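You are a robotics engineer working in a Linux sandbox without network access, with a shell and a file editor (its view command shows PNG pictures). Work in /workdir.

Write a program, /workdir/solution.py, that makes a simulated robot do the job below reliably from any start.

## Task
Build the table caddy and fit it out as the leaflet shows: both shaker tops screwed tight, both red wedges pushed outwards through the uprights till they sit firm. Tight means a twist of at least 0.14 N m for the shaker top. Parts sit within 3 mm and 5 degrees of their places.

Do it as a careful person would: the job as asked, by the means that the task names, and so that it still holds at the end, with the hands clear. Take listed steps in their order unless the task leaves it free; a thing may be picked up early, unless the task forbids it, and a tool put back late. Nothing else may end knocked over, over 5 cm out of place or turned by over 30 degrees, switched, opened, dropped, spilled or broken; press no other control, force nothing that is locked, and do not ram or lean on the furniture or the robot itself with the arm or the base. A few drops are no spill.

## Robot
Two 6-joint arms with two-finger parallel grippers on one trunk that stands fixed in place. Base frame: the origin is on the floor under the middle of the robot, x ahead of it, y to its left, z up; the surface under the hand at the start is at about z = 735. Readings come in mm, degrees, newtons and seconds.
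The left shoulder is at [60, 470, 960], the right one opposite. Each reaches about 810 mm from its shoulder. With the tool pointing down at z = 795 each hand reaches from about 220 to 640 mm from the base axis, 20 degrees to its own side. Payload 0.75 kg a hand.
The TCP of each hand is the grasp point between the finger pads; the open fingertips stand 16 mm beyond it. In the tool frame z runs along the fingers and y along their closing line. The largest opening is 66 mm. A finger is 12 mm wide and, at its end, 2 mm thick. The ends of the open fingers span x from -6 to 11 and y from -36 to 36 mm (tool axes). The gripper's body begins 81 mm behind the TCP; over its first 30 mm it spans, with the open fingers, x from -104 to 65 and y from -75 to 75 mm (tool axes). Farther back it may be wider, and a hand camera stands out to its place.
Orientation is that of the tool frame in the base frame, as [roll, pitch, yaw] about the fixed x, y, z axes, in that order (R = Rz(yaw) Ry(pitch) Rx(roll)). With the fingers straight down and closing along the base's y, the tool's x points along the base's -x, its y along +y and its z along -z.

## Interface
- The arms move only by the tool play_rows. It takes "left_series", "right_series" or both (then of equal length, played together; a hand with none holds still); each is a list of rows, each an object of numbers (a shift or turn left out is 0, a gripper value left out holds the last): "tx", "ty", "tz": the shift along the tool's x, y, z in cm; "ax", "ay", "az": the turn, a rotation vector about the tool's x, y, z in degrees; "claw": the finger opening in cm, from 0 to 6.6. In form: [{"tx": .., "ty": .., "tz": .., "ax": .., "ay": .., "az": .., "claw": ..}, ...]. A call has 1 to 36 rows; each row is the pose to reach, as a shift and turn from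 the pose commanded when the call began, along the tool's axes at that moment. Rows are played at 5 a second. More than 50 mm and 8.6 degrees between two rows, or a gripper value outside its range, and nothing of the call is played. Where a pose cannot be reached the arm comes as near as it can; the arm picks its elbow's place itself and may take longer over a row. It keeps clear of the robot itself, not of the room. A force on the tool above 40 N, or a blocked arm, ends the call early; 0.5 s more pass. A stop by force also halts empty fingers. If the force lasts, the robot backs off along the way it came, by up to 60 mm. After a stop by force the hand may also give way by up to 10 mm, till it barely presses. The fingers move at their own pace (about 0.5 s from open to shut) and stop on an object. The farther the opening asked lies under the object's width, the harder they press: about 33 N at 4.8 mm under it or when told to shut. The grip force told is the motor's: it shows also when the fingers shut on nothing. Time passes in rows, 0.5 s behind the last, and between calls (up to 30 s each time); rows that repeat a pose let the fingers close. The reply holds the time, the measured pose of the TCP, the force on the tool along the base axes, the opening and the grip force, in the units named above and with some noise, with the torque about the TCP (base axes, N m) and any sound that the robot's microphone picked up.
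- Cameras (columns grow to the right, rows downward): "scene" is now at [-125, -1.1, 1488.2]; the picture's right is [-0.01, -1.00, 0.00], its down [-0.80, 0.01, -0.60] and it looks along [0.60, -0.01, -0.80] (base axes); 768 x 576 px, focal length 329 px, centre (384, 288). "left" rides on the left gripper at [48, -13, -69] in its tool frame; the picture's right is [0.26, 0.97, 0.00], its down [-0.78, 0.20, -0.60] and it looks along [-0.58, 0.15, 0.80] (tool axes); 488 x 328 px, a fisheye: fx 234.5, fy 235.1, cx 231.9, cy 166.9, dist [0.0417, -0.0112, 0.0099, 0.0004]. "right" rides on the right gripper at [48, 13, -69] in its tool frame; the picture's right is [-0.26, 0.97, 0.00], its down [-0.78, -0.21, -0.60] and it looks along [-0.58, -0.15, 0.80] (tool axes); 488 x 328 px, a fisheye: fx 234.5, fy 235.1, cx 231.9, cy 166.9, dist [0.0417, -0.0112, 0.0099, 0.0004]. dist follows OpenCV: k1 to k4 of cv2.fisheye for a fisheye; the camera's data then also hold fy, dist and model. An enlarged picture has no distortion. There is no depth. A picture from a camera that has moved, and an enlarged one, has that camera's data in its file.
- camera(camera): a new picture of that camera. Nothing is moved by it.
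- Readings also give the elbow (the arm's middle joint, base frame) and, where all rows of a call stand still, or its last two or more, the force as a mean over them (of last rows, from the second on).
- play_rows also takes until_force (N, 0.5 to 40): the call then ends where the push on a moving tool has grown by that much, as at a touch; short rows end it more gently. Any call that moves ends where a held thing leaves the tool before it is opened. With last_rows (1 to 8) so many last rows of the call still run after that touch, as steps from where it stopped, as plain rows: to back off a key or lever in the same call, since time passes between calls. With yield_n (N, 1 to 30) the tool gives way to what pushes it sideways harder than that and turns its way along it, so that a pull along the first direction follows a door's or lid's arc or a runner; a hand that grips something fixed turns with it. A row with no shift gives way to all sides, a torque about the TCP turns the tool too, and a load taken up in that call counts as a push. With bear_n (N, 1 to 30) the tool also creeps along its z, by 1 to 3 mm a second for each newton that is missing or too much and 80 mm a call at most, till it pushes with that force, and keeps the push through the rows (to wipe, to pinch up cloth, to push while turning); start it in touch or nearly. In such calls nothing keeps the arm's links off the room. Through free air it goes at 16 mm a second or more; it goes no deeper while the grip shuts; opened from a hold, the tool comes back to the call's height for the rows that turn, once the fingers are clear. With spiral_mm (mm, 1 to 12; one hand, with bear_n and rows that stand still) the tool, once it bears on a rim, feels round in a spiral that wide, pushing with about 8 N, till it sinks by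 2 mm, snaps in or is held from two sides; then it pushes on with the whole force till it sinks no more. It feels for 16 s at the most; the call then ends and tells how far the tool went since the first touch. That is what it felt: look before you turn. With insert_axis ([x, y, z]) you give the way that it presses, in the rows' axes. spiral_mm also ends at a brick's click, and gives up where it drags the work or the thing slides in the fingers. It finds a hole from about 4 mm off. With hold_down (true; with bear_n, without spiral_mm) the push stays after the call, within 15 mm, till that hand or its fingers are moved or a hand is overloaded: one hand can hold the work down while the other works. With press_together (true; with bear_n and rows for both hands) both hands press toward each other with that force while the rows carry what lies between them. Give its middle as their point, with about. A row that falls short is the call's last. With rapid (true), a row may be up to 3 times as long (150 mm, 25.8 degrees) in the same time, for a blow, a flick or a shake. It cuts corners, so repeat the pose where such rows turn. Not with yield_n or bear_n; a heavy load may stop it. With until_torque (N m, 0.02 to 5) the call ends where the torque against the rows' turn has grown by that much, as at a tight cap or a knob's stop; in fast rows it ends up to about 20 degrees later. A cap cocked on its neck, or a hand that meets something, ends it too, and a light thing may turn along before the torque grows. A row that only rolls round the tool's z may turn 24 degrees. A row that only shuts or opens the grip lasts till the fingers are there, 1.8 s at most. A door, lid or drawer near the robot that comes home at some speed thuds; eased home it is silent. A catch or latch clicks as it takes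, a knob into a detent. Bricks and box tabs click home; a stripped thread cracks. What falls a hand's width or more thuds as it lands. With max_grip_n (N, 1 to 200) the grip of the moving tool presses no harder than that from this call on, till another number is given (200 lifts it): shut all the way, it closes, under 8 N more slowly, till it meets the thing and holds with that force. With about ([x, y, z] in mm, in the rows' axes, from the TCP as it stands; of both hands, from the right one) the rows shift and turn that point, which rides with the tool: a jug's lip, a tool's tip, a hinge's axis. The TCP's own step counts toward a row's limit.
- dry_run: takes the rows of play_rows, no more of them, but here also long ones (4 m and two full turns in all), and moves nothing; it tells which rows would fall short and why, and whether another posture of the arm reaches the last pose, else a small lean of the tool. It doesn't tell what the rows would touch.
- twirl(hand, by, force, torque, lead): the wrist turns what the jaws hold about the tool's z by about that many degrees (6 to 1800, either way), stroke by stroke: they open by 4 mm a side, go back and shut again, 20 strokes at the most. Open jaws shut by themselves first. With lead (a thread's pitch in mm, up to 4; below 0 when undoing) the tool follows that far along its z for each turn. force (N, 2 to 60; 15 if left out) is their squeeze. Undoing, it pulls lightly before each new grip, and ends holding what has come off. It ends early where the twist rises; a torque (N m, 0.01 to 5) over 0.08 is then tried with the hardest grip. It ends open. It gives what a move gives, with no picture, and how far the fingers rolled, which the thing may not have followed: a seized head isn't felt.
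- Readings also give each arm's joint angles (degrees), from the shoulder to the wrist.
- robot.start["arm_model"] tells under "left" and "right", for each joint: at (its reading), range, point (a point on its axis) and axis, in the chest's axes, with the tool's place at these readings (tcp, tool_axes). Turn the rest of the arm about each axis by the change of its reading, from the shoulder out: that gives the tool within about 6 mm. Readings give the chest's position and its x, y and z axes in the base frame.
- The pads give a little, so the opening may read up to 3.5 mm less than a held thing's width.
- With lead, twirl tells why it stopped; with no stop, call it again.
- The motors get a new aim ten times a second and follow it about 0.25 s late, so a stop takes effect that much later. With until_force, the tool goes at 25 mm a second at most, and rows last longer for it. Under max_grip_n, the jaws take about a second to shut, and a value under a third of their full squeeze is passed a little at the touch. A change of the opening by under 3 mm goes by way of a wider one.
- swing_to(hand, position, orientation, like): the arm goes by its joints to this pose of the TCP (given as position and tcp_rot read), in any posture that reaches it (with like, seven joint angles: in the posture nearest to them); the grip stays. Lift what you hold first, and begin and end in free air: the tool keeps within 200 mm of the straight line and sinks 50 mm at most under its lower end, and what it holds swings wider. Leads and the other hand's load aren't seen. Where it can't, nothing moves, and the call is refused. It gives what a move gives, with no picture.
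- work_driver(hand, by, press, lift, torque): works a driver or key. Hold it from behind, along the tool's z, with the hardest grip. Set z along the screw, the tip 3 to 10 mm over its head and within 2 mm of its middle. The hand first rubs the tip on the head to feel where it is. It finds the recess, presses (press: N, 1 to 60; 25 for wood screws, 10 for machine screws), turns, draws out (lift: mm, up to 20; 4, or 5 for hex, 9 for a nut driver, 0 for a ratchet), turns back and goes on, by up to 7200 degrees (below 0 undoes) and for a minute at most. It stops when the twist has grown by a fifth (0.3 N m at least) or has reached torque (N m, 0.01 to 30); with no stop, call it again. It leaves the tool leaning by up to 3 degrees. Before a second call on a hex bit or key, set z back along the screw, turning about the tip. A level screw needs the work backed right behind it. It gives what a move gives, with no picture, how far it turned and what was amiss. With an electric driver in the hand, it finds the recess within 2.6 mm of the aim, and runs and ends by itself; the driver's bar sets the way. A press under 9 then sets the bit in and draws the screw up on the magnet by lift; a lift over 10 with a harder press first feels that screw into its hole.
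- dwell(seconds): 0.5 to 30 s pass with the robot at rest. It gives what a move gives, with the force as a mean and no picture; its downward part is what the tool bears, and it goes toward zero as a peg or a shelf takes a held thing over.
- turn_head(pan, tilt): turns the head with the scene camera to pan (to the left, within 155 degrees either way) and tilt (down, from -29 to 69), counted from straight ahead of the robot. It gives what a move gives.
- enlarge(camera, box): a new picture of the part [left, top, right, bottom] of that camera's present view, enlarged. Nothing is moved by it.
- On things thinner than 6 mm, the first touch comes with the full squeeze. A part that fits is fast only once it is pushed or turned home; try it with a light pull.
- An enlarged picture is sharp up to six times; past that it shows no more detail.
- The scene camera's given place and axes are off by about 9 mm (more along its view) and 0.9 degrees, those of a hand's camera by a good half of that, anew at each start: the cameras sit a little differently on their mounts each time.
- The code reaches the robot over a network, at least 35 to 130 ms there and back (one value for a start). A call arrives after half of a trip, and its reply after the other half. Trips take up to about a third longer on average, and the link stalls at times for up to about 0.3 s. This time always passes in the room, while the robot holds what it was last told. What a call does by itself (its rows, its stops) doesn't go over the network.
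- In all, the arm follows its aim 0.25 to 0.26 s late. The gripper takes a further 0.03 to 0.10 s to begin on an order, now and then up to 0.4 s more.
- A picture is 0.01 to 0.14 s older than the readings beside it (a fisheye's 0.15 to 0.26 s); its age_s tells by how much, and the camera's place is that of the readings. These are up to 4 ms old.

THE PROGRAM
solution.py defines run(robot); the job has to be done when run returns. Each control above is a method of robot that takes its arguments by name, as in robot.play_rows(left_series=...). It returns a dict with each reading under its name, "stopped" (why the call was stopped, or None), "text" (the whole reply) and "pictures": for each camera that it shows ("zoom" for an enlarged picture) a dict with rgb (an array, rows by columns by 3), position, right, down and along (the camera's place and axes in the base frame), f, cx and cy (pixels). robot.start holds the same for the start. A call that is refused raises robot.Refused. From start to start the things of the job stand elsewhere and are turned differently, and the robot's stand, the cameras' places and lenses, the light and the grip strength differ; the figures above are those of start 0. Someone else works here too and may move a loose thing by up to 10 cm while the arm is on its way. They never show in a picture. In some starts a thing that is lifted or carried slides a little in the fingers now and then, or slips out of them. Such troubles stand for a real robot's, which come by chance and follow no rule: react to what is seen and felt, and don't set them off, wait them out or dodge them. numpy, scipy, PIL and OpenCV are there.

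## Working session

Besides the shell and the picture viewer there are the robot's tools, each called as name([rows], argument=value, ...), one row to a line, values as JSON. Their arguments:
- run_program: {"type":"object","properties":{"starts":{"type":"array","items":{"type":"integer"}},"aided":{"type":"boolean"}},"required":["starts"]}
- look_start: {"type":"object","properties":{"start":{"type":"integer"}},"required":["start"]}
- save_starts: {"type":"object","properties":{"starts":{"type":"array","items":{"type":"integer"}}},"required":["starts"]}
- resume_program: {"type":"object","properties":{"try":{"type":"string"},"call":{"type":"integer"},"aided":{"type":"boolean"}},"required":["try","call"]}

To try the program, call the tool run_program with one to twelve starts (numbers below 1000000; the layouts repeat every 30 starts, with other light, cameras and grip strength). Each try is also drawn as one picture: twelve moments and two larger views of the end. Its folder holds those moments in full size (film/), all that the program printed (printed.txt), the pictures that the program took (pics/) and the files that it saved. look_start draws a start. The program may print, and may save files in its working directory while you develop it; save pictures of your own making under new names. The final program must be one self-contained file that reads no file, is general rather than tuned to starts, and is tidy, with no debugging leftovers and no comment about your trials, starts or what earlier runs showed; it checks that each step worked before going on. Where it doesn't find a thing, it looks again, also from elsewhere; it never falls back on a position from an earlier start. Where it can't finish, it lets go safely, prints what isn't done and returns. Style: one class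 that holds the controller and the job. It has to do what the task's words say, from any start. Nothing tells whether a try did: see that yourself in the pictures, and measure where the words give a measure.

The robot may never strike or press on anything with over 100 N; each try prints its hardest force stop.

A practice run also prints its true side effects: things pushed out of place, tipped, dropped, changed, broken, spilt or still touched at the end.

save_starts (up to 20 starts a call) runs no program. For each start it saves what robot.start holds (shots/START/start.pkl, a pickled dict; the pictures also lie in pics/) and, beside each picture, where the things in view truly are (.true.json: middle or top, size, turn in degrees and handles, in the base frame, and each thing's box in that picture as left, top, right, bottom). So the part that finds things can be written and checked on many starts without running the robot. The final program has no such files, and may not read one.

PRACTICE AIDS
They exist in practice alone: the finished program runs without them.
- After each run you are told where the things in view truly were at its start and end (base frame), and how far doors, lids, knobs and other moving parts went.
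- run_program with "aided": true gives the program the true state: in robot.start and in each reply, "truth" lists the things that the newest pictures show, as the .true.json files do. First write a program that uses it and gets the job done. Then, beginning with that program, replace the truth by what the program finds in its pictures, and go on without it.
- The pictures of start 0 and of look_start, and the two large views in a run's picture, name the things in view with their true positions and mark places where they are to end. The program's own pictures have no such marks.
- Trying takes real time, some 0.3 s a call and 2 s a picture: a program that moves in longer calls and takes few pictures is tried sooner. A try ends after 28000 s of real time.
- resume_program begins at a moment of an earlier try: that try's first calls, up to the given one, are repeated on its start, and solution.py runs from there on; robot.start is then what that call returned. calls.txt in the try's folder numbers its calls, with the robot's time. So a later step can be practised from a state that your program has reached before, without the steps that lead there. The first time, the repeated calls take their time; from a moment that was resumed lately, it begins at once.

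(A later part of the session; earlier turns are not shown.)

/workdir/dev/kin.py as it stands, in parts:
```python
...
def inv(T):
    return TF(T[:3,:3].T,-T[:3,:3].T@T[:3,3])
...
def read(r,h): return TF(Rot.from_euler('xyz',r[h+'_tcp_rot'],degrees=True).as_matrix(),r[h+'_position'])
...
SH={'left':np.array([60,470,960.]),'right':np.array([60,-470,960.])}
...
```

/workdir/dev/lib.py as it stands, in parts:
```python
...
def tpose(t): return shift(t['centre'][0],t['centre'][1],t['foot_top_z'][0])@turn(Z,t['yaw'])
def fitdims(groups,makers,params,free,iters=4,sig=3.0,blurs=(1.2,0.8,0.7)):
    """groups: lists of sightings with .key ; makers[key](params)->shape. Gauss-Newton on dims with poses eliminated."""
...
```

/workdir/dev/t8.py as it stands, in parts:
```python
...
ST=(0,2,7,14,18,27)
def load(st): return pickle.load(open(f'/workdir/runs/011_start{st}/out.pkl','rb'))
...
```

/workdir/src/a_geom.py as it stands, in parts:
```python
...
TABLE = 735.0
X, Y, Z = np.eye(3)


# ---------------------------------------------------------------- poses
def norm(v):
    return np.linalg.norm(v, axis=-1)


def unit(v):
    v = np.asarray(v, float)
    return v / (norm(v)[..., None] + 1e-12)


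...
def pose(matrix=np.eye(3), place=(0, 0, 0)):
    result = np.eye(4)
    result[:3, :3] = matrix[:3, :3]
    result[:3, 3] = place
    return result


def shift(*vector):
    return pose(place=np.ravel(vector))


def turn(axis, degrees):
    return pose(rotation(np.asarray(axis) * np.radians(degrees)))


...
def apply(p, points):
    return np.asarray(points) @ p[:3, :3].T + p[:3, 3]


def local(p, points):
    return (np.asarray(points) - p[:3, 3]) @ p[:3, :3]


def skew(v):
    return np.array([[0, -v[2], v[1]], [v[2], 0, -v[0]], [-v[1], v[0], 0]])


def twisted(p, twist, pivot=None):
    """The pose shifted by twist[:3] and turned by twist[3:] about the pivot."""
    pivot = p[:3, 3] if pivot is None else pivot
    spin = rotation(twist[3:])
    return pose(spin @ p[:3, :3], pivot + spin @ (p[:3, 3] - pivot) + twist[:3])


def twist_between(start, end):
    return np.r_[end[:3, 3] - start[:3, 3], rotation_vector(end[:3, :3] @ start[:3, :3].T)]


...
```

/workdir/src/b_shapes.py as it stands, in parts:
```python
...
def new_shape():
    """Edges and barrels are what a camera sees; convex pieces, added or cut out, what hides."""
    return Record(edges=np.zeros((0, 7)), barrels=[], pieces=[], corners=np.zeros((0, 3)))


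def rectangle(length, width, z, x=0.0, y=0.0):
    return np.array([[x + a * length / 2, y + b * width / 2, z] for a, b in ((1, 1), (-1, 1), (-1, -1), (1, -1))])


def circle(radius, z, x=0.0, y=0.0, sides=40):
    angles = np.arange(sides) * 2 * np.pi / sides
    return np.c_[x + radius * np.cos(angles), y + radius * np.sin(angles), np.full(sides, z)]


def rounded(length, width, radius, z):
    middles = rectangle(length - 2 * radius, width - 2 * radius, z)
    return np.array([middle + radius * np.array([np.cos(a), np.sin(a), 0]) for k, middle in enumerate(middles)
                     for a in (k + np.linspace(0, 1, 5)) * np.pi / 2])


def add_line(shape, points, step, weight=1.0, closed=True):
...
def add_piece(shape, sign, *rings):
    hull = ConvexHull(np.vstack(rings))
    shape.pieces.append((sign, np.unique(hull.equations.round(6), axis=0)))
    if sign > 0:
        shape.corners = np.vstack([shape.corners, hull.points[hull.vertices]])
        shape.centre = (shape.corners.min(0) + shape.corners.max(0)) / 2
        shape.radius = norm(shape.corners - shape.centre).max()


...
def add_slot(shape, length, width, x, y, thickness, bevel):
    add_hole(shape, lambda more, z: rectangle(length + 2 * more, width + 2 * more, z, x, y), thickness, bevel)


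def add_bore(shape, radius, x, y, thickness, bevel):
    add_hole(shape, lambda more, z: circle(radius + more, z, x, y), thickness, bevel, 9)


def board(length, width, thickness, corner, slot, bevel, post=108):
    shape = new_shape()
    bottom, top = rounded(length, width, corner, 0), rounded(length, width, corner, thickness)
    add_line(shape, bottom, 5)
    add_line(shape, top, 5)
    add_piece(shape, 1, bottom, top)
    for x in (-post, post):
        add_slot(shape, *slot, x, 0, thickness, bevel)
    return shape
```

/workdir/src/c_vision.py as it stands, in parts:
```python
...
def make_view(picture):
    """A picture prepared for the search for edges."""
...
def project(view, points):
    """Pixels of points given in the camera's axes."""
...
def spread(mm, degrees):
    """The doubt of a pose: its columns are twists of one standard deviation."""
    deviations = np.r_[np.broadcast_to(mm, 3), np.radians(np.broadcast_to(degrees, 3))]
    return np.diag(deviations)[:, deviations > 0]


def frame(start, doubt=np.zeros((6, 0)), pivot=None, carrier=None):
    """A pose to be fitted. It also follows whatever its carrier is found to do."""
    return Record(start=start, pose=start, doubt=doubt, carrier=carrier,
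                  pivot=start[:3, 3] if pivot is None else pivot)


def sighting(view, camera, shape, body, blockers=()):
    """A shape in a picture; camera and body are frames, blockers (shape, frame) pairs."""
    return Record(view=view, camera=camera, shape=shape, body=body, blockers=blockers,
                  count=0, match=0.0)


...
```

View /workdir/pics/m.png

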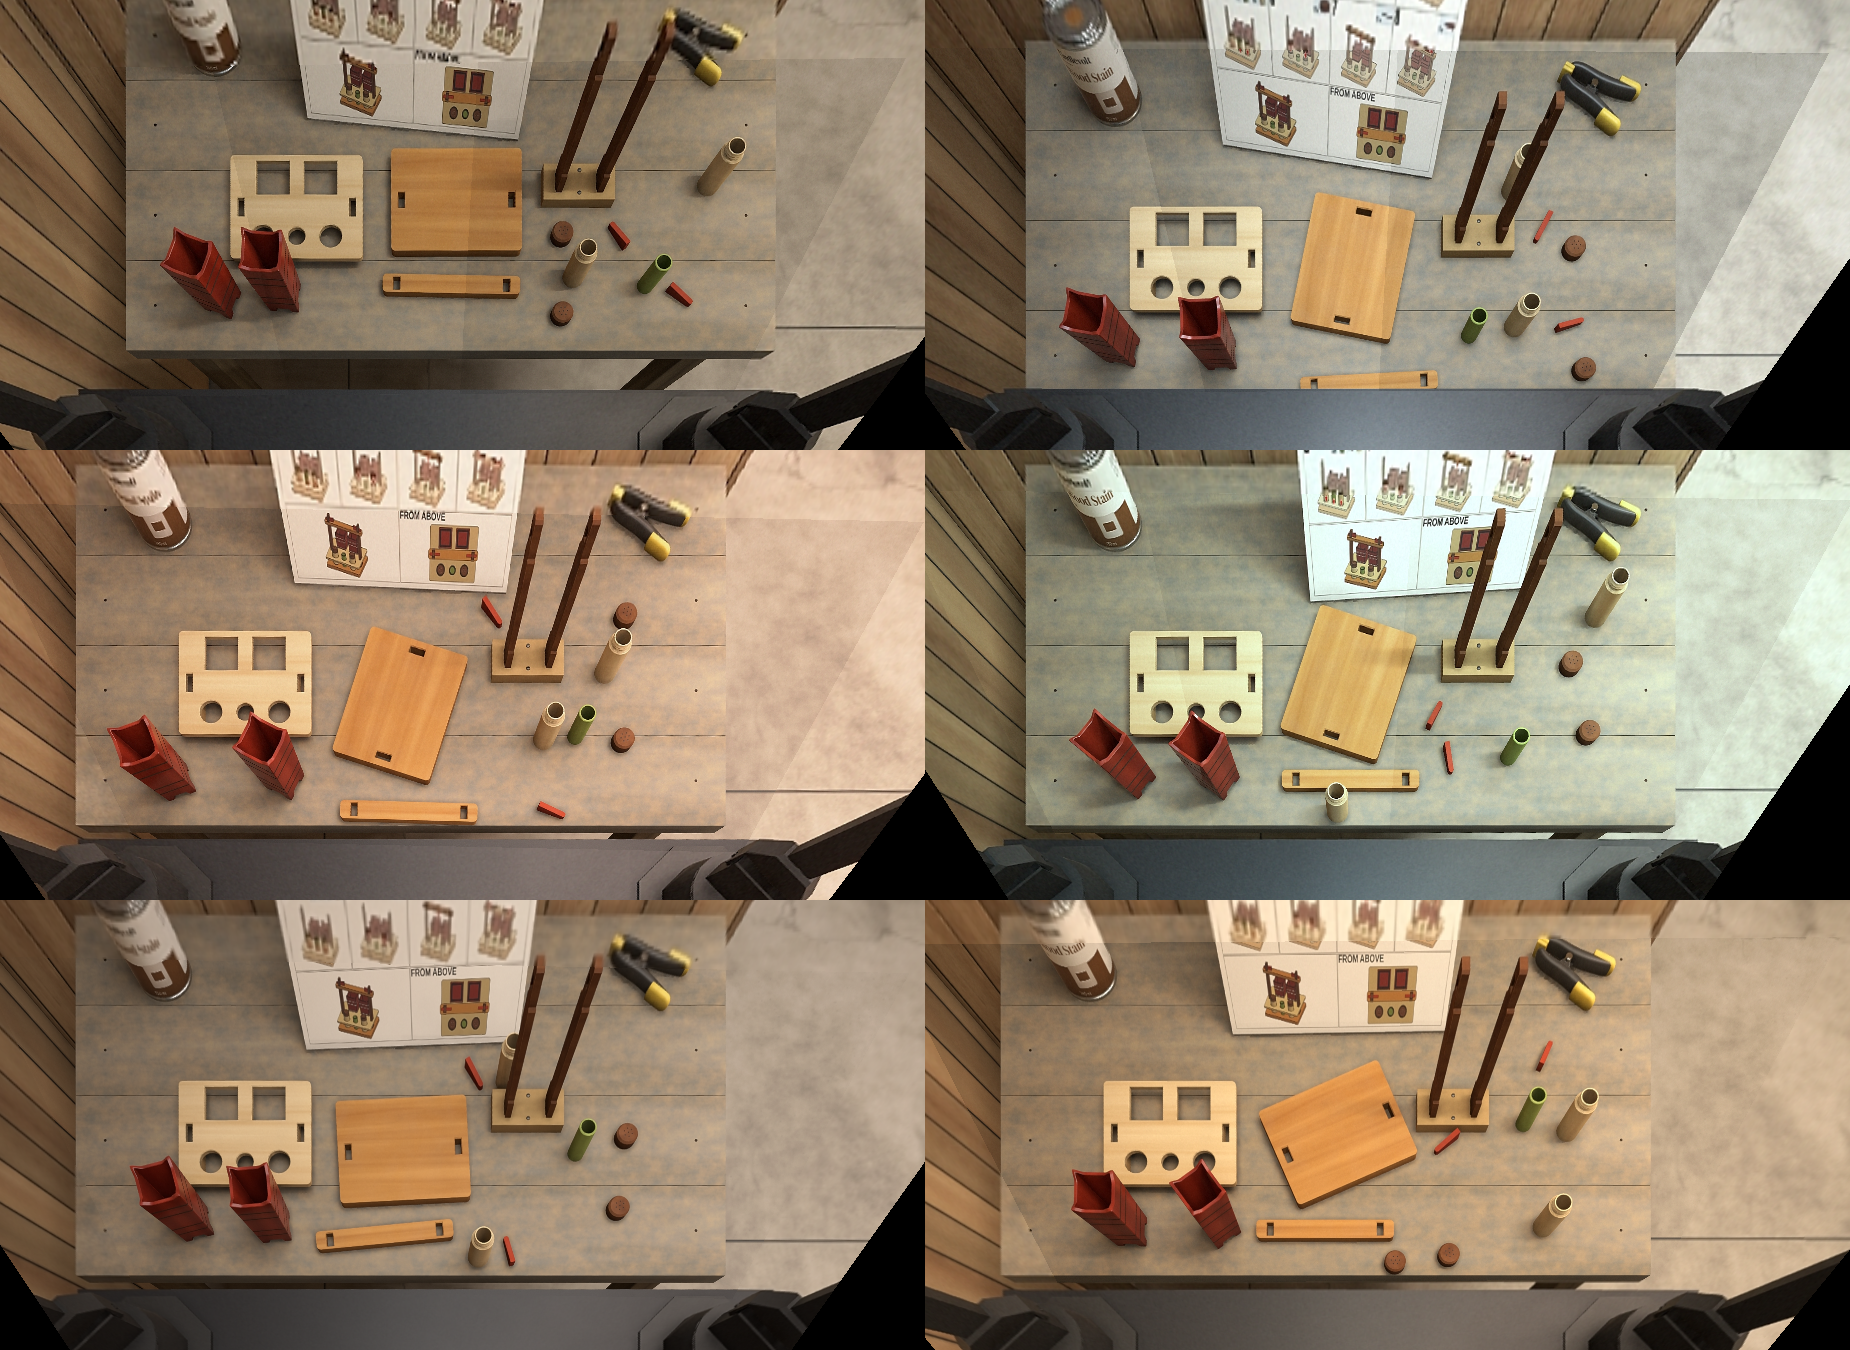

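```bash
cd /workdir/dev; cat > t10.py <<'E'
from t8 import *
P.update(h1=15,h2=45,h3=185,w3=33.8,w4=23.8,s0=198.4,s1=212.4,UT=11.45,RL=130.6,sc=1.5,g1=25,g2=41,g3=77,g4=93,gw=1.24,pi=12.83,PI=62,PH=61.05,zr=111.8,WL=55.7,WW=9.8)
P.update(TL=1300,TW=720,TZ=0,bi=0.1,bz=0.1,bi0=0.1,bz0=0.1,qi=.1,qz=.1,qi0=.1,qz0=.1,hi=.1,hz=.1,hi0=.1,hz0=.1)
def table(p):
    s=new_shape(); a=rectangle(p['TW'],p['TL'],p['TZ']); add_line(s,a,8); add_piece(s,1,a,a-[0,0,30]); return s
def board2(L,W,T,i,z,i0,z0,slot,bevel,post):
    s=new_shape(); a,b=rounded(L-2*i0,W-2*i0,8,z0),rounded(L-2*i,W-2*i,8,T-z); add_line(s,a,5); add_line(s,b,5); add_piece(s,1,a,b,rounded(L-8,W-8,8,0),rounded(L-8,W-8,8,T))
    for x in(-post,post): add_slot(s,*slot,x,0,T,bevel)
    return s
def plate2(p):
    s=board2(256,200,8,p['qi'],p['qz'],p['qi0'],p['qz0'],(p['pl'],p['pw']),p['pb'],p['post'])
    for g in(-1,1):
        add_slot(s,p['sq'],p['sq'],g*p['su'],p['sv'],8,p['pb']); add_bore(s,p['rr'],g*p['ru'],p['rv'],8,p['pb'])
    add_bore(s,p['mr'],0,p['rv'],8,p['pb']); return s
M.update({'table':table,'pierced plate':plate2,'caddy base':lambda p:board2(256,200,16,p['bi'],p['bz'],p['bi0'],p['bz0'],(p['bl'],p['bw']),p['bb'],p['post']),'handle bar':lambda p:board2(270,36,14,p['hi'],p['hz'],p['hi0'],p['hz0'],(p['hl'],p['hw']),p['hb'],p['post'])})
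if __name__=='__main__':
    C=pickle.load(open('cams.pkl','rb')); G=[]; SH={k:m(P) for k,m in M.items()}
    for st in ST:
        D=load(st); T=[r for t,r in D if t=='scene'][0]['truth']; zs=[r['pictures']['zoom'] for t,r in D if t[:2]=='z ']
        cam=frame(C[st],spread(3,0.3)); S=[]; pl=[t for t in T if t['name']=='pierced plate'][0]['centre']
        F=[frame(tpose(t),spread([.3,.3,0],[0,0,.3]) if t['name']!='pierced plate' else np.zeros((6,0))) for t in T]; bl=[(SH[t['name']],f) for t,f in zip(T,F) if t['name'] in SH]
        for t,z,f in zip(T,zs,F):
            if t['name'] in('caddy base','pierced plate','handle bar','dark upright'): S.append(sighting(make_view(z),cam,SH[t['name']],f,bl)); S[-1].key=t['name']
        for t,r in D:
            if t=='wide': S.append(sighting(make_view(r['pictures']['zoom']),cam,SH['table'],frame(shift(pl[0]+95,pl[1]-300,735)),bl)); S[-1].key='table'
        G.append(S)
    mk={k:M[k] for k in('caddy base','pierced plate','handle bar','dark upright','table')}
    for k in range(2): fitdims(G,mk,P,'TL TW TZ bi bz bz0 qi qz qz0 hi hz hz0 bl bw bb pl pw pb hl hw hb post sq su sv rr mr ru rv UH UT'.split(),iters=3)
    for st,S in zip(ST,G): print(twist_between(C[st],S[0].camera.pose)*[1,1,1,57,57,57],[round(s.match,2) for s in S]); C[st]=S[0].camera.pose
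    pickle.dump(C,open('cams.pkl','wb'))
E
export OMP_NUM_THREADS=1; time python3 t10.py;  python3 t8.py 2>&1 | awk '/^match/{l=$0;next}{if(l)print l;l="";print}'
```

```text
match 0.94 TL=1298.63(1.37) TW=719.87(0.80) TZ=0.11(0.79) bi=0.09(0.02) bz=0.21(0.05) bz0=0.46(0.08) qi=0.01(0.02) qz=0.35(0.04) qz0=0.23(0.07) hi=0.09(0.02) hz=0.39(0.06) hz0=0.25(0.08) bl=12.41(0.06) bw=30.40(0.09) bb=1.37(0.04) pl=13.19(0.05) pw=35.26(0.09) pb=1.14(0.02) hl=13.14(0.05) hw=24.99(0.07) hb=1.47(0.04) post=108.03(0.02) sq=64.83(0.03) su=46.02(0.02) sv=56.99(0.04) rr=21.93(0.02) mr=16.91(0.03) ru=66.01(0.03) rv=-56.07(0.04) UH=227.86(0.05) UT=11.46(0.02)
match 0.94 TL=1298.30(1.37) TW=720.06(0.80) TZ=0.30(0.79) bi=0.09(0.02) bz=0.22(0.05) bz0=0.46(0.08) qi=0.01(0.02) qz=0.35(0.04) qz0=0.23(0.07) hi=0.09(0.02) hz=0.39(0.06) hz0=0.25(0.08) bl=12.41(0.06) bw=30.40(0.09) bb=1.37(0.04) pl=13.19(0.05) pw=35.26(0.09) pb=1.14(0.02) hl=13.14(0.05) hw=24.99(0.07) hb=1.47(0.04) post=108.03(0.02) sq=64.83(0.03) su=46.01(0.02) sv=56.98(0.04) rr=21.93(0.02) mr=16.91(0.03) ru=66.01(0.03) rv=-56.07(0.04) UH=227.86(0.05) UT=11.46(0.02)
[ 1.21 -0.9   0.33  0.03  0.07  0.04] [0.96, 0.93, 0.96, 0.88, 0.88, 1.0, 1.0, 0.96]
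[ 0.63 -0.19 -0.14  0.02  0.03  0.  ] [1.0, 0.96, 0.53, 0.85, 0.86, 1.0, 0.0, 0.97]
[ 0.81 -0.96 -0.63  0.04  0.01  0.06] [0.99, 0.97, 0.97, 0.88, 0.91, 1.0, 0.97, 0.88]
[ 0.44  0.02 -0.27  0.01  0.02 -0.  ] [0.99, 0.97, 0.98, 0.88, 0.9, 1.0, 1.0, 0.93]
[ 1.13 -0.46 -0.12  0.03  0.05  0.02] [0.98, 0.96, 0.98, 0.87, 0.91, 1.0, 1.0, 0.94]
[ 0.69 -0.43 -0.31  0.05  0.04  0.  ] [0.99, 0.92, 0.95, 0.81, 0.9, 1.0, 1.0, 0.95]
match 0.87 h1=15.32(0.17) h2=44.56(0.15) h3=185.27(0.12) w3=33.49(0.06) w4=23.73(0.06) uc=2.99(0.04) sw=11.13(0.09) s0=198.15(0.12) s1=212.31(0.13) UH=227.87(0.10) UT=11.40(0.02) RL=131.27(0.17) RW=69.92(0.06) RH=17.45(0.05)
dark upright 42
match 0.91 wb=28.58(0.02) wt=34.67(0.01) g1=25.25(0.05) g2=41.24(0.05) g3=77.24(0.05) g4=93.26(0.05) zr=112.00(0.04) ur=16.98(0.06) fn=8.91(0.06) f0=15.85(0.10) f1=12.40(0.10) wall=5.13(0.01) HH=118.23(0.05) gw=1.24(0.01)
lacquered holder 36
match 0.95 sr=20.99(0.01) sc=1.42(0.15) sh=62.99(0.14) nr=15.83(0.02) ni=13.86(0.02) SH=74.02(0.13)
spice shaker 24
match 0.96 tr=20.99(0.02) th=12.35(0.04) tc=18.10(0.02) TH=15.55(0.05)
shaker top 18
match 0.98 pr=15.96(0.02) pi=12.83(0.02) PI=62.01(0.21) PH=61.03(0.21) pb0=1.39(0.23)
toothpick pot 12
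match 0.98 WL=55.66(0.06) WW=9.79(0.03) wh=16.49(0.05) wt2=8.99(0.06) wc=3.87(0.16) wn=6.00(0.09) wt3=8.48(0.07)
red wedge 24
real	0m14.593s
user	0m13.176s
sys	0m0.752s
```

```bash
cd /workdir; python3 - <<'E'
s=open('src/b_shapes.py').read()
s=s[:s.index('def board(')]
s=s.replace('''    """Edges and barrels are what a camera sees; convex pieces, added or cut out, what hides."""
    return Record(edges=np.zeros((0, 7)), barrels=[], pieces=[], corners=np.zeros((0, 3)))''','''    """Cameras see its edges and barrels; convex pieces, added or cut out, hide; solids collide."""
    return Record(edges=np.zeros((0, 7)), barrels=[], pieces=[], hulls=[], solids=np.zeros((0, 7)))''')
s=s.replace('''        shape.corners = np.vstack([shape.corners, hull.points[hull.vertices]])
''','''        shape.hulls.append(hull.points[hull.vertices])
        shape.corners = np.vstack(shape.hulls)
''')
s+='''def add_solid(shape, x, y, z, rounding=0.0):
    """A box between the given limits, with its upright edges rounded."""
    limits = np.array([x, y, z], float)
    shape.solids = np.vstack([shape.solids, [*limits.mean(1), *np.ptp(limits, axis=1) / 2, rounding]])


def add_prism(shape, first, second, step):
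    add_line(shape, first, step)
    add_line(shape, second, step)
    for ends in zip(first, second):
        add_line(shape, ends, step, closed=False)


def block_shape(*blocks):
    shape = new_shape()
    for limits in blocks:
        add_piece(shape, 1, list(itertools.product(*limits)))
        add_solid(shape, *limits)
    return shape


def board_shape(length, width, thickness, slot, bevel):
    shape = new_shape()
    bottom, top = (rounded(length - 0.15, width - 0.15, 8, z) for z in (0.3, thickness - 0.3))
    add_line(shape, bottom, 5)
    add_line(shape, top, 5)
    add_piece(shape, 1, bottom, top, *[rounded(length - 8, width - 8, 8, z) for z in (0, thickness)])
    for x in (-POST, POST):
        add_slot(shape, *slot, x, 0, thickness, bevel)
    return shape


def turned_shape(rings, barrel, *profiles):
    """A round part: its visible rings and the profiles of its pieces, as (radius, height)."""
    shape = new_shape()
    shape.barrels.append(barrel)
    for radius, z in rings:
        add_line(shape, circle(radius, z, sides=48), 9)
    for profile in profiles:
        add_piece(shape, 1, *[circle(radius, z, sides=24) for radius, z in profile])
        radius = max(radius for radius, _ in profile)
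        add_solid(shape, (-radius, radius), (-radius, radius), (profile[0][1], profile[-1][1]), radius)
    return shape


def base_shape():
    shape = board_shape(256, 200, 16, (12.4, 30.4), 1.37)
    add_solid(shape, (-101.8, 101.8), (-100, 100), (0, 16))
    for side in (-1, 1):
        add_solid(shape, (-128, 128), (15.2 * side, 100 * side), (0, 16))
        add_solid(shape, (114.2 * side, 128 * side), (-16, 16), (0, 16))
    return shape


def plate_shape():
    shape = board_shape(256, 200, 8, (13.2, 35.2), 1.14)
    add_bore(shape, 16.9, 0, ROUND_ROW, 8, 1.14)
    add_solid(shape, (-128, 128), (-100, 24.6), (0, 8))
    add_solid(shape, (-128, 128), (89.4, 100), (0, 8))
    add_solid(shape, (-13.6, 13.6), (24, 90), (0, 8))
    for side in (-1, 1):
        add_slot(shape, 64.8, 64.8, SQUARE_PITCH * side, SQUARE_ROW, 8, 1.14)
        add_bore(shape, 21.9, ROUND_PITCH * side, ROUND_ROW, 8, 1.14)
        add_solid(shape, (78.4 * side, 128 * side), (24, 90), (0, 8))
    return shape


def bar_shape():
    shape = board_shape(270, 36, 14, (13.15, 25), 1.47)
    add_solid(shape, (-135, 135), (-18, 18), (0, 14))
    return shape


def upright_shape():
    def face(half, x):
        return np.array([(x, y, z) for y, z in half] + [(x, -y, z) for y, z in half[::-1]])

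    shape = new_shape()
    steps = [[(13.4, 0), (14.9, 1.5), (14.9, 15)], [(21.9, 15), (21.9, 44.8)],
             [(16.9, 44.8), (16.9, 183.6), (15.5, 185)], [(11.9, 185), (11.9, 224.9), (8.9, 227.9)]]
    side, slot = sum(steps, []), [(5.55, 198.2), (5.55, 212.3)]
    for half in (side, slot):
        add_prism(shape, face(half, -5.72), face(half, 5.72), 3)
    for half in steps + [slot]:
        add_piece(shape, -1 if half is slot else 1, face(half, -5.72), face(half, 5.72))
    for half in steps:
        add_solid(shape, (-5.8, 5.8), (-half[1][0], half[1][0]), (half[0][1], half[-1][1]))
    return shape


def holder_shape():
    def half(z):
        return 28.6 + 6.08 * z / 118

    def square(z, inset=0.0):
        return rectangle(2 * (half(z) - inset), 2 * (half(z) - inset), z)

    def add(points, step, weight=1.0, inset=0.0):
        for angle in range(0, 360, 90):
            add_line(shape, apply(turn(Z, angle), [(half(z) - inset, y, z) for y, z in points]), step, weight, False)

    shape = new_shape()
    add([(half(0), 0), (half(118), 118)], 4)
    add([(-half(0), 0), (-15.9, 0), (-12.4, 8.9), (12.4, 8.9), (15.9, 0), (half(0), 0)], 3)
    for z in (24, 26.5, 40, 42.5, 76, 78.5, 92, 94.5):
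        add([(-half(z), z), (half(z), z)], 9, 0.6)
    for inset in (0, 5.1):
        add([(inset - half(118), 118.2), (-17, 112), (17, 112), (half(118) - inset, 118.2)], 3, inset=inset)
    add_piece(shape, 1, square(4), square(112))
    add_piece(shape, -1, square(14, 5.1), square(112, 5.1))
    add_solid(shape, (-30.6, 30.6), (-30.6, 30.6), (0, 65))
    for side in (-1, 1):
        add_solid(shape, (28.6 * side, 33.9 * side), (-34, 34), (65, 113))
        add_solid(shape, (-34, 34), (28.6 * side, 33.9 * side), (65, 113))
    return shape


def wedge_shape():
    shape = new_shape()
    sections = [np.array([(x, half, 0), (x, half, z), (x, -half, z), (x, -half, 0)])
                for x, half, z in ((-27.85, 4.9, 16.5), (24, 4.9, 9), (27.85, 3, 8.5))]
    add_line(shape, sections[0], 1.5)
    add_line(shape, sections[-1], 1.5)
    for line in zip(*sections):
        add_line(shape, line, 2, closed=False)
    add_piece(shape, 1, *sections)
    add_solid(shape, (-28, 0), (-5, 5), (0, 16))
    add_solid(shape, (0, 28), (-5, 5), (0, 12))
    return shape


def slab_shape(length, width, bottom, top, step):
    """A block of which only the outline of the top is looked for."""
    shape = block_shape([(-length / 2, length / 2), (-width / 2, width / 2), (bottom, top)])
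    add_line(shape, rectangle(length, width, top), step)
    return shape


def rack_shape():
    shape = block_shape([(-65.4, 65.4), (-35, 35), (0, 17.5)])
    add_prism(shape, rectangle(130.8, 70, 0), rectangle(130.8, 70, 17.5), 4)
    return shape


def finger_shape(side):
    """A finger of the shut gripper, in the tool's frame."""
    def at(corners, thickness=None):
        return [(x, side * (7.48 * (16 - z) / 71 + x / 80 - 0.15 + (thickness(z) if thickness else 0)), z)
                for x, z in corners]

    def tapering(z):
        return min(1.14 + 0.37 * (15.44 - z), 24)

    shape = new_shape()
    front, tip, heel, back = (18.13, -35), (8.63, 15.44), (-1.3, 15.2), (-24.9, -50)
    window = [(-15.06, -50), (2.26, -1.81), (9.52, -40)]
    add_line(shape, at([front, tip, heel, back]), 1.5, closed=False)
    add_line(shape, at(window), 1.5, 0.7, closed=False)
    add_line(shape, at([front, tip], tapering), 1.5, closed=False)
    for corners in ([tip, front, window[2], window[1]], [heel, back, window[0], window[1]], [tip, heel, window[1]],
                    [(10, -40), front, (33, -48), (33, -58), (27, -80), (10, -80)],
                    [back, (20, -54), (20, -80), (-25, -80)]):
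        add_piece(shape, 1, at(corners), at(corners, tapering))
    return shape


'''
open('src/b_shapes.py','w').write(s)
s=open('src/a_geom.py').read()
s=s.replace("X, Y, Z = np.eye(3)\n","X, Y, Z = np.eye(3)\nPOST, SQUARE_PITCH, SQUARE_ROW, ROUND_PITCH, ROUND_ROW = 108, 46, 57, 66, -56\n")
open('src/a_geom.py','w').write(s)
E
cd dev; cat > t11.py <<'E'
from lib import *
ST=(0,2,7,14,18,27)
def load(st): return pickle.load(open(f'/workdir/runs/011_start{st}/out.pkl','rb'))
SH={'caddy base':base_shape(),'pierced plate':plate_shape(),'handle bar':bar_shape(),'dark upright':upright_shape(),'lacquered holder':holder_shape(),'red wedge':wedge_shape(),'rack':rack_shape(),
'spice shaker':turned_shape([(21,1.4),(21,63),(15.83,74),(13.86,74)],(21,1,62),[(20,0),(21,1.4),(21,63)],[(17,63),(17,71),(15.8,74)]),
'shaker top':turned_shape([(21,0),(21,12.35),(18.1,15.55)],(21,0,13),[(21,0),(21,12.35),(18.1,15.55)]),
'toothpick pot':turned_shape([(16,1.4),(16,61),(12.83,62)],(16,1,61),[(15,0),(16,1.4),(16,61),(15,62)])}
C=pickle.load(open('cams.pkl','rb')); A={}
for st in ST:
    D=load(st); T=[r for t,r in D if t=='scene'][0]['truth']; pl=[t for t in T if t['name']=='pierced plate'][0]['centre']
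    T=[t for t in T if t['name'] in SH]+[dict(name='rack',centre=[pl[0]+55,pl[1]-550,0],foot_top_z=[735],yaw=90)]
    for t,r in D:
        if t!='wide': continue
        v=make_view(r['pictures']['zoom']); L=np.log(cv2.GaussianBlur(v.rgb.astype(np.float32),(0,0),1)+6); F=np.stack([L[...,0]-L[...,1],L[...,1]-L[...,2],L[...,0]],2)
        ms=[]
        for u in T:
            m=np.zeros(v.rgb.shape[:2],np.uint8)
            for h in SH[u['name']].hulls: cv2.fillConvexPoly(m,cv2.convexHull(project(v,local(C[st],apply(tpose(u),h))).astype(np.int32)),1)
            ms.append(m)
        tot=sum(ms); m=np.zeros_like(tot); cv2.fillConvexPoly(m,project(v,local(C[st],rectangle(400,1280,735,pl[0]-55,pl[1]-300))).astype(np.int32),1)
        tb=F[(m>0)&(cv2.dilate(tot,np.ones((5,5)))==0)]; ref=np.median(tb,0); A.setdefault('table',[]).append(tb[::20]-ref); print(st,ref,end='; ')
        for u,m in zip(T,ms): A.setdefault(u['name'],[]).append(F[(cv2.erode(m,np.ones((3,3)))>0)&(tot==1)]-ref)
print()
for k,a in A.items():
    md=np.array([np.median(x,0) for x in a if len(x)>100]); a=np.vstack(a); print(k.ljust(17),*np.percentile(a,[5,25,50,75,95],axis=0).T,md.std(0))
E
export OMP_NUM_THREADS=1; python3 t11.py
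```

```text
0 [0.12 0.18 4.88]; 0 [0.11 0.18 4.97]; 0 [0.11 0.18 5.02]; 2 [0.04 0.11 4.95]; 2 [0.03 0.1  5.17]; 2 [0.03 0.1  5.14]; 7 [0.19 0.21 5.08]; 7 [0.18 0.19 5.24]; 7 [0.17 0.18 5.33]; 14 [0.   0.16 5.01]; 14 [-0.02  0.13  5.23]; 14 [-0.02  0.12  5.29]; 18 [0.14 0.18 4.91]; 18 [0.13 0.17 5.1 ]; 18 [0.13 0.17 5.17]; 27 [0.18 0.25 5.05]; 27 [0.16 0.24 5.23]; 27 [0.16 0.23 5.29]; 
table             [-0.03 -0.01 -0.    0.01  0.03] [-0.03 -0.01  0.    0.01  0.03] [-0.24 -0.06 -0.    0.06  0.17] [0. 0. 0.]
caddy base        [0.19 0.21 0.23 0.24 0.29] [0.33 0.36 0.38 0.4  0.44] [-0.43  0.18  0.22  0.28  0.42] [0.01 0.01 0.11]
pierced plate     [-0.03  0.01  0.03  0.05  0.1 ] [0.   0.07 0.1  0.12 0.17] [-0.54  0.05  0.32  0.46  0.53] [0.02 0.01 0.09]
handle bar        [0.02 0.18 0.21 0.23 0.32] [0.01 0.32 0.36 0.38 0.49] [-0.67  0.02  0.22  0.27  0.44] [0.02 0.02 0.1 ]
dark upright      [0.26 0.4  0.43 0.45 0.5 ] [0.18 0.34 0.39 0.42 0.49] [-1.22 -1.08 -0.98 -0.87 -0.39] [0.02 0.02 0.1 ]
red wedge         [0.5  0.7  0.75 0.82 0.97] [0.11 0.15 0.18 0.23 0.35] [-1.12 -0.77 -0.02  0.1   0.19] [0.02 0.02 0.21]
lacquered holder  [0.35 0.57 0.7  1.05 1.35] [0.01 0.08 0.12 0.18 0.35] [-1.13 -0.73 -0.5  -0.24  0.03] [0.1  0.03 0.17]
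spice shaker      [0.01 0.08 0.12 0.15 0.2 ] [0.08 0.17 0.22 0.26 0.33] [-0.92 -0.56 -0.36 -0.13  0.18] [0.02 0.02 0.09]
toothpick pot     [-0.23 -0.15 -0.11 -0.08 -0.03] [0.3  0.53 0.58 0.63 0.8 ] [-1.6  -0.97 -0.8  -0.63 -0.04] [0.01 0.01 0.07]
shaker top        [0.26 0.3  0.32 0.34 0.41] [0.14 0.19 0.22 0.25 0.38] [-1.44 -0.55 -0.3  -0.22 -0.15] [0.01 0.01 0.05]
rack              [0.08 0.09 0.1  0.14 0.2 ] [0.19 0.22 0.23 0.26 0.34] [-0.66 -0.29 -0.03  0.09  0.18] [0.01 0.01 0.1 ]
```

```bash
cd /workdir; grep -B12 leaflet tab.txt | grep -E "==|leaf" | cut -c1-150; cat > src/d_arm.py <<'E'
# ---------------------------------------------------------------- arms

SIDE = {"left": 1, "right": -1}
DOWN = pose(np.diag([-1.0, 1, -1]))
ELBOW_OFFSET, UPPER_ARM, FOREARM, HAND_LENGTH = 59.55, 300.0, 300.0, 199.8
JOINT_RANGE = np.radians([[-150, 150], [-95, 68], [27, 170], [-140, 140], [9, 122], [-172, 172]])
JOINT_AXES = (2, 1, 1, 2, 1, 2)
JOINT_STEPS = ((0, 0, 0), (0, 0, 0), (ELBOW_OFFSET, 0, UPPER_ARM), (0, 0, FOREARM), (0, 0, 0), (0, 0, 0))
FINGERTIP = np.array([3.0, 0, 10])
FULL_OPENING = 66.0


def shoulder(hand):
    return np.array([60.0, 470.0 * SIDE[hand], 960.0])


def links(hand, joints):
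    """The poses of the six links and of the tool, for any number of postures."""
    joints = np.asarray(joints)
    poses = [shift(shoulder(hand))]
    for k, (axis, step) in enumerate(zip(JOINT_AXES, JOINT_STEPS)):
        a, b = (axis + 1) % 3, (axis + 2) % 3
        link = np.zeros(joints.shape[:-1] + (4, 4)) + shift(step)
        link[..., a, a] = link[..., b, b] = np.cos(joints[..., k])
        link[..., b, a] = np.sin(joints[..., k])
        link[..., a, b] = -link[..., b, a]
        poses.append(poses[-1] @ link)
    return poses[1:] + [poses[-1] @ shift(0, 0, HAND_LENGTH)]


def forward(hand, joints):
    """The tool's pose, and the twist of the tool for a turn of each joint."""
    *chain, tool = links(hand, joints)
    axes = np.array([link[:3, axis] for link, axis in zip(chain, JOINT_AXES)])
    return tool, np.c_[np.cross(axes, tool[:3, 3] - np.array(chain)[:, :3, 3]), axes].T


def backward(hand, tools):
    """The joints, elbow up, for any number of tool poses; out of reach the elbow is straight."""
    x, y, z = np.moveaxis(tools[..., :3, 3] - HAND_LENGTH * tools[..., :3, 2] - shoulder(hand), -1, 0)
    upper, kink = np.hypot(ELBOW_OFFSET, UPPER_ARM), np.arctan2(ELBOW_OFFSET, UPPER_ARM)
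    bend = np.arccos(np.clip((x * x + y * y + z * z - upper ** 2 - FOREARM ** 2) / (2 * upper * FOREARM), -1, 1))
    lift = np.arctan2(np.hypot(x, y), z) - np.arctan2(FOREARM * np.sin(bend), upper + FOREARM * np.cos(bend))
    joints = np.stack([np.arctan2(y, x), lift - kink, bend + kink, 0 * x, 0 * x, 0 * x], -1)
    rest = np.swapaxes(links(hand, joints)[2][..., :3, :3], -1, -2) @ tools[..., :3, :3]
    joints[..., 3] = np.arctan2(rest[..., 1, 2], rest[..., 0, 2])
    joints[..., 4] = np.arccos(np.clip(rest[..., 2, 2], -1, 1))
    joints[..., 5] = np.arctan2(rest[..., 2, 1], -rest[..., 2, 0])
    return joints


def leeway(joints):
    """Degrees left to the nearest joint limit."""
    return np.degrees(np.minimum(joints - JOINT_RANGE[:, 0], JOINT_RANGE[:, 1] - joints).min(-1))


def droop(hand, joints):
    """How far the joints must be aimed beyond a posture to bear the arm's own weight."""
    *chain, tool = links(hand, joints)
    points = np.array(chain)[:, :3, 3]
    axes = np.array([link[:3, axis] for link, axis in zip(chain, JOINT_AXES)])
    torques = np.zeros(6)
    for centre, mass, count in ((0.2 * points[1] + 0.8 * points[2], 0.8, 2), (points[2:4].mean(0), 0.75, 3),
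                                (apply(tool, [-12, 0, -110]), 0.8, 6)):
        torques[:count] += (np.cross(centre - points, 0.00981 * mass * Z) * axes).sum(1)[:count]
    return np.radians([0, 0.135, 0.15, 0.8, 0.8, 0.8]) * torques


# Unknowns of an arm's calibration, as standard deviations: joint zeros, the foot, the flange.
CALIBRATION_SPREAD = np.r_[np.radians([1.0, 0.6, 0.9, 2.8, 2.2, 2.2]), 14, 14, 5, np.radians([0.3, 0.3, 1.0]),
                           1.2, 1.2, 1.2, np.radians([0.25, 0.25, 0.25])]
MODEL_NOISE = spread(0.5, 0.1) ** 2


def calibrated_frames(hand, unknowns):
    values = unknowns * CALIBRATION_SPREAD
    return values[:6], twisted(np.eye(4), values[6:12], shoulder(hand)), twisted(np.eye(4), values[12:])


def calibrated(hand, unknowns, joints):
    """The tool's true pose at these readings, and how the unknowns move it."""
    zeros, foot, flange = calibrated_frames(hand, unknowns)
    tool, by_joints = forward(hand, joints + zeros)
    tool = foot @ tool @ flange
    by_foot = np.eye(6)
    by_foot[:3, 3:] = -skew(tool[:3, 3] - shoulder(hand))
    return tool, np.c_[by_joints, by_foot, np.kron(np.eye(2), tool[:3, :3])] * CALIBRATION_SPREAD


def solve_calibration(hand, unknowns, fixes):
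    """Best unknowns and their covariance, given (joints, tool pose, precision) triples."""
    covariance = np.eye(len(unknowns))
    for stage in range(4):
        precision, pull = np.eye(len(unknowns)), -unknowns
        for joints, seen, weight in fixes:
            tool, slope = calibrated(hand, unknowns, joints)
            miss = twist_between(tool, seen)
            weight = weight / (1 + min(stage, 1) * miss @ weight @ miss / 12)
            precision, pull = precision + slope.T @ weight @ slope, pull + slope.T @ weight @ miss
        covariance = np.linalg.inv(precision)
        unknowns = unknowns + covariance @ pull
    return unknowns, covariance


# ---------------------------------------------------------------- collisions

def bead_line(start, end, radius, count):
    return np.c_[np.linspace(start, end, count), np.full(count, radius)]


def finger_beads():
    """Spheres (x, y, z, radius) that cover the finger on the tool's +y side."""
    rows = []
    for z in (14, 10, 5, -1, -8, -17, -28, -41, -55, -68):
        radius = np.clip(0.6 + 0.185 * (15.4 - z), 1.8, 12.5)
        low = np.interp(z, [-50, 15], [-25, -1.6]) + 0.8 * radius
        high = np.interp(z, [-48, -35, 15], [33, 18, 9]) - 0.8 * radius
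        y = 0.105 * (16 - max(z, -55)) + radius - 0.5
        rows.append(bead_line((low, y, z), (high, y, z), radius, 3))
    return np.vstack(rows)


FINGERS = {side: finger_shape(side) for side in (-1, 1)}
FINGER_BEADS = finger_beads()
HAND = {hand: block_shape([(-26, 28), (-77, 77), (-102, -68)], [(-26, 24), (-33, 33), (-220, -100)],
                          [(-113, -24), (-23, 23), (-144, -93)], [(26, 67), (-1 * side, -29 * side), (-92, -72)])
        for hand, side in SIDE.items()}
HAND_BEADS = {hand: np.vstack([*[bead_line((x, -65, -88), (x, 65, -88), 18, 8) for x in (-13, 15)],
                               bead_line((0, 0, -122), (0, 0, -195), 42, 3),
                               *[bead_line((-95, y, -112), (-74, y, -124), 24, 2) for y in (-9, 9)],
                               [(-50, 0, -127, 24), (54, -14.5 * side, -77, 18), (36, -9 * side, -88, 12)]])
              for hand, side in SIDE.items()}
FOREARM_SHAPE = block_shape([(-26, 26), (-52, 52), (-110, 22)], [(-42, 42), (-46, 46), (-330, -110)])
FOREARM_BEADS = np.vstack([*[bead_line((0, y, -85), (0, y, -15), 36, 3) for y in (-26, 26)],
                           bead_line((0, 0, -290), (0, 0, -130), 52, 4)])
UPPER_ARM_SHAPE = block_shape([(-28, 75), (-55, 55), (0, 325)])
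TRUNK = block_shape([(-300, 178), (-640, 640), (0, 850)])


def surface_points(shape, step=16.0):
    points = []
    for *box, rounding in shape.solids:
        half = np.array(box[3:])
        grid = np.array(list(itertools.product(*[np.linspace(-h, h, int(2 * h / step) + 2) for h in half])))
        grid = grid[np.isclose(np.abs(grid), half).any(1)]
        if rounding:
            grid[:, :2] *= np.minimum(rounding / (norm(grid[:, :2]) + 1e-9), 1)[:, None]
        points.append(grid + box[:3])
    return np.vstack(points)


def carried(poses, beads):
    """The beads as each of the poses places them."""
    centres = beads[:, :3] @ np.swapaxes(poses[:, :3, :3], 1, 2) + poses[:, None, :3, 3]
    return np.concatenate([centres, np.broadcast_to(beads[:, 3:], centres.shape[:2] + beads[0, 3:].shape)], 2)


def solid_distance(solids, points):
    out = np.abs(points[:, None] - solids[:, :3]) - solids[:, 3:6]
    flat = out[..., :2] + solids[:, 6:]
    out[..., 1] = norm(np.maximum(flat, 0)) + np.minimum(flat.max(-1), 0) - solids[:, 6]
    return (norm(np.maximum(out[..., 1:], 0)) + np.minimum(out[..., 1:].max(-1), 0)).min(-1)


def clearance(beads, obstacles, limit=40.0):
    """For each set of beads, its distance from the (shape, pose) pairs, up to the limit."""
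    flat = beads.reshape(-1, 4)
    free = np.full(len(flat), float(limit))
    reach = flat[:, 3] + limit
    for shape, place in obstacles:
        half = np.ptp(shape.corners, axis=0) / 2
        near = np.arange(len(flat))
        for axis in (2, 0, 1):
            along = (flat[near, :3] - place[:3, 3]) @ place[:3, axis]
            near = near[np.abs(along - shape.centre[axis]) < half[axis] + reach[near]]
        if len(near):
            distances = solid_distance(shape.solids, local(place, flat[near, :3])) - flat[near, 3]
            free[near] = np.minimum(free[near], distances)
    return free.reshape(beads.shape[:2]).min(1, initial=limit)


E
cat > src/e_parts.py <<'E'
# ---------------------------------------------------------------- parts

def resting(shape, up):
    """The pose in which a shape lies on the plane z = 0, over the origin, with that side up."""
    up = unit(up)
    across = unit(np.cross(up, X if abs(up[0]) < 0.9 else Z))
    lying = pose(np.array([np.cross(across, up), across, up]))
    return shift(*-apply(lying, shape.centre)[:2], -apply(lying, shape.corners)[:, 2].min()) @ lying


def pinch(point, axis, width, play=9.0, cost=0.0):
    """Grasps round one closing line: the tool's pose on the part, the width and the opening."""
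    axis = unit(axis)
    across = unit(np.cross(axis, -Z))
    upright = pose(np.c_[across, axis, np.cross(across, axis)], point)
    return [(upright @ turn(Z, flip) @ turn(Y, tilt) @ shift(-FINGERTIP), width,
             min(width + 2 * play, FULL_OPENING), cost) for flip in (0, 180) for tilt in range(-180, 180, 10)]


def new_kind(name, shape, colour, ups, symmetry, pinches=(), stand_off=55.0):
    """colour: the middle and spread of its log(red / green) and log(green / blue), less the table's."""
    kind = Record(name=name, shape=shape, colour=np.array(colour), symmetry=symmetry, stand_off=stand_off,
                  rests=[resting(shape, up) for up in ups],
                  turns=np.array([turn(Z, 360 * k / symmetry) for k in range(symmetry)]))
    points = surface_points(shape)
    kind.beads = np.c_[points, np.zeros(len(points))]
    if pinches:
        kind.grasps, kind.widths, kind.openings, kind.costs = map(np.array, zip(*sum(pinches, [])))
    return kind


BASE = new_kind("base", base_shape(), [(0.22, 0.38), (0.09, 0.13)], [Z], 2, [pinch((121.1, 0, 10), X, 13.8, 3.5)], 45)
PLATE = new_kind("pierced plate", plate_shape(), [(0.04, 0.125), (0.05, 0.07)], [Z], 1,
                 [pinch((0, 38, 6), X, 27.2), pinch((0, 46, 6), X, 27.2, cost=1), pinch((0, 42, 8), X, 27.2, cost=3)])
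BAR = new_kind("handle bar", bar_shape(), [(0.21, 0.37), (0.09, 0.13)], [Z, Y], 2,
               [pinch((0, 0, 10), Y, 36), pinch((40, 0, 10), Y, 36, cost=2), pinch((124.8, 0, 10), X, 20.4, 4, 5)])
UPRIGHT = new_kind("upright", upright_shape(), [(0.42, 0.38), (0.13, 0.14)], [X], 2,
                   [pinch((0, 0, 180), X, 11.6), pinch((0, 0, 150), X, 11.6), pinch((0, 0, 170), Y, 34, cost=3),
                    pinch((0, 0, 130), Y, 34, cost=3), pinch((0, 0, 210), Y, 24, cost=5)], 85)
HOLDER = new_kind("holder", holder_shape(), [(0.85, 0.13), (0.45, 0.17)], [Z, (1, 0, 0.05), -Z], 4,
                  [pinch((31.1, 0, 98), (1, 0, -0.05), 5.1), pinch((0, 0, 18), X, 59, cost=8)])
SHAKER = new_kind("shaker", turned_shape([(21, 1.4), (21, 63), (15.83, 74), (13.86, 74)], (21, 1, 62),
                                         [(20, 0), (21, 1.4), (21, 63)], [(17, 63), (17, 71), (15.8, 74)]),
                  [(0.12, 0.22), (0.08, 0.11)], [Z, X, -Z], 24,
                  [pinch((0, 0, 55), X, 42), pinch((0, 0, 20), X, 42, cost=3)], 60)
POT = new_kind("toothpick pot", turned_shape([(16, 1.4), (16, 61), (12.83, 62)], (16, 1, 61),
                                             [(15, 0), (16, 1.4), (16, 61), (15, 62)]),
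               [(-0.11, 0.56), (0.12, 0.27)], [Z, X, -Z], 24,
               [pinch((0, 0, 51), X, 32), pinch((0, 0, 16), X, 32, cost=3)])
TOP = new_kind("shaker top", turned_shape([(21, 0), (21, 12.35), (18.1, 15.55)], (21, 0, 13),
                                          [(21, 0), (21, 12.35), (18.1, 15.55)]),
               [(0.33, 0.23), (0.09, 0.12)], [Z, X, -Z], 24, [pinch((0, 0, 9), X, 42), pinch((0, 0, 6), X, 42, cost=3)])
WEDGE = new_kind("wedge", wedge_shape(), [(0.76, 0.19), (0.26, 0.15)], [Z, Y, -Y, (-0.145, 0, -1)], 1,
                 [pinch((-16, 0, 10), Y, 10), pinch((0, 0, 6), X, 56, cost=4)])
RACK = new_kind("rack", rack_shape(), [(0.12, 0.24), (0.07, 0.1)], [Z], 2)
LEAFLET = new_kind("leaflet", slab_shape(420, 297, -6, 0, 6), [(-0.06, -0.11), (0.06, 0.07)], [(0, -0.97, 0.26)], 1)
BENCH = new_kind("table", slab_shape(720, 1299, -32, 0, 8), [(0, 0), (0.06, 0.06)], [Z], 2)
PARTS = {BASE.name: 1, PLATE.name: 1, BAR.name: 1, UPRIGHT.name: 2, HOLDER.name: 2, SHAKER.name: 2, POT.name: 1,
         TOP.name: 2, WEDGE.name: 2}


E
cd dev; cat > t12.py <<'E'
from lib import *
from scipy.optimize import least_squares
C=pickle.load(open('cams.pkl','rb')); ims=[]
for st in (0,2,7,14,18,27):
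    D=pickle.load(open(f'/workdir/runs/011_start{st}/out.pkl','rb')); r=[r for t,r in D if t=='scene'][0]; v=make_view(r['pictures']['scene'])
    L=np.log(cv2.GaussianBlur(v.rgb.astype(np.float32),(0,0),.7)+6); F=L[...,:2]-L[...,1:]
    g=project(v,local(C[st],[(x,y,735) for x in range(320,700,20) for y in range(-500,500,20)])).astype(int); ref=np.median(F[g[:,1],g[:,0]],0); b=np.median(L[g[:,1],g[:,0],2])
    m=(L[...,2]>b+.45).astype(np.uint8); m[:,520:]=0; m=cv2.morphologyEx(m,cv2.MORPH_CLOSE,np.ones((5,5))); c=max(cv2.findContours(m,0,1)[0],key=cv2.contourArea); q=cv2.approxPolyN(cv2.convexHull(c),4).reshape(4,2)
    q=q[np.argsort(q[:,1])]; q=np.r_[q[:2][np.argsort(q[:2,0])],q[2:][np.argsort(q[2:,0])]]
    f=lambda x:(project(v,local(C[st],apply(shift(x[0],x[1],736)@turn(Z,x[2])@turn(Y,x[3]),[(0,x[4]/2,x[5]),(0,-x[4]/2,x[5]),(0,x[4]/2,0),(0,-x[4]/2,0)])))-q).ravel()
    s=least_squares(f,[750,0,0,10,420,297]); mm=np.zeros_like(m); cv2.drawContours(mm,[c],0,1,-1); print(st,s.x,s.cost,np.median(F[mm>0],0)-ref,[t for t in r['truth'] if t['name']=='leaflet'])
    ims.append(v.rgb[:,:,::-1])
grid(ims[:2],2)
E
export OMP_NUM_THREADS=1; time python3 t12.py
```

```text
== 9 cam [-115.3    0.  1502.2] 378.6 (576, 768, 3) [0.0, 43.6] L [341.9, 83.0, 974.7] R [334.0, -251.3, 1106.2] chest [-0.1, -0.0, 960.0] 234.5 231.9
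    leaflet            [767.0, 51.0, 868.0] [420.0, 193.0, 265.0] -88.0 0 [735.0, 1000.0] 
0 [744.94  23.76  -5.88  28.63 419.04 299.2 ] 0.052830550561482524 [-0.07 -0.11] []
2 [ 723.27 -109.1   -43.66   -3.21  159.65  312.53] 157.3614813998508 [-0.06 -0.1 ] []
7 [737.83  47.69  -1.96  29.14 421.44 294.65] 0.6623136401904587 [-0.11 -0.12] []
14 [ 711.65 -131.67    3.67   30.66  422.13  300.08] 0.08853136021862773 [-0.04 -0.16] []
18 [723.85  25.35   2.25  30.63 424.89 294.17] 0.29349433524597796 [-0.06 -0.1 ] []
27 [748.78  24.64   0.21  29.02 422.83 293.88] 0.3531834840316193 [-0.08 -0.11] []
real	0m0.743s
user	0m0.603s
sys	0m0.129s
```

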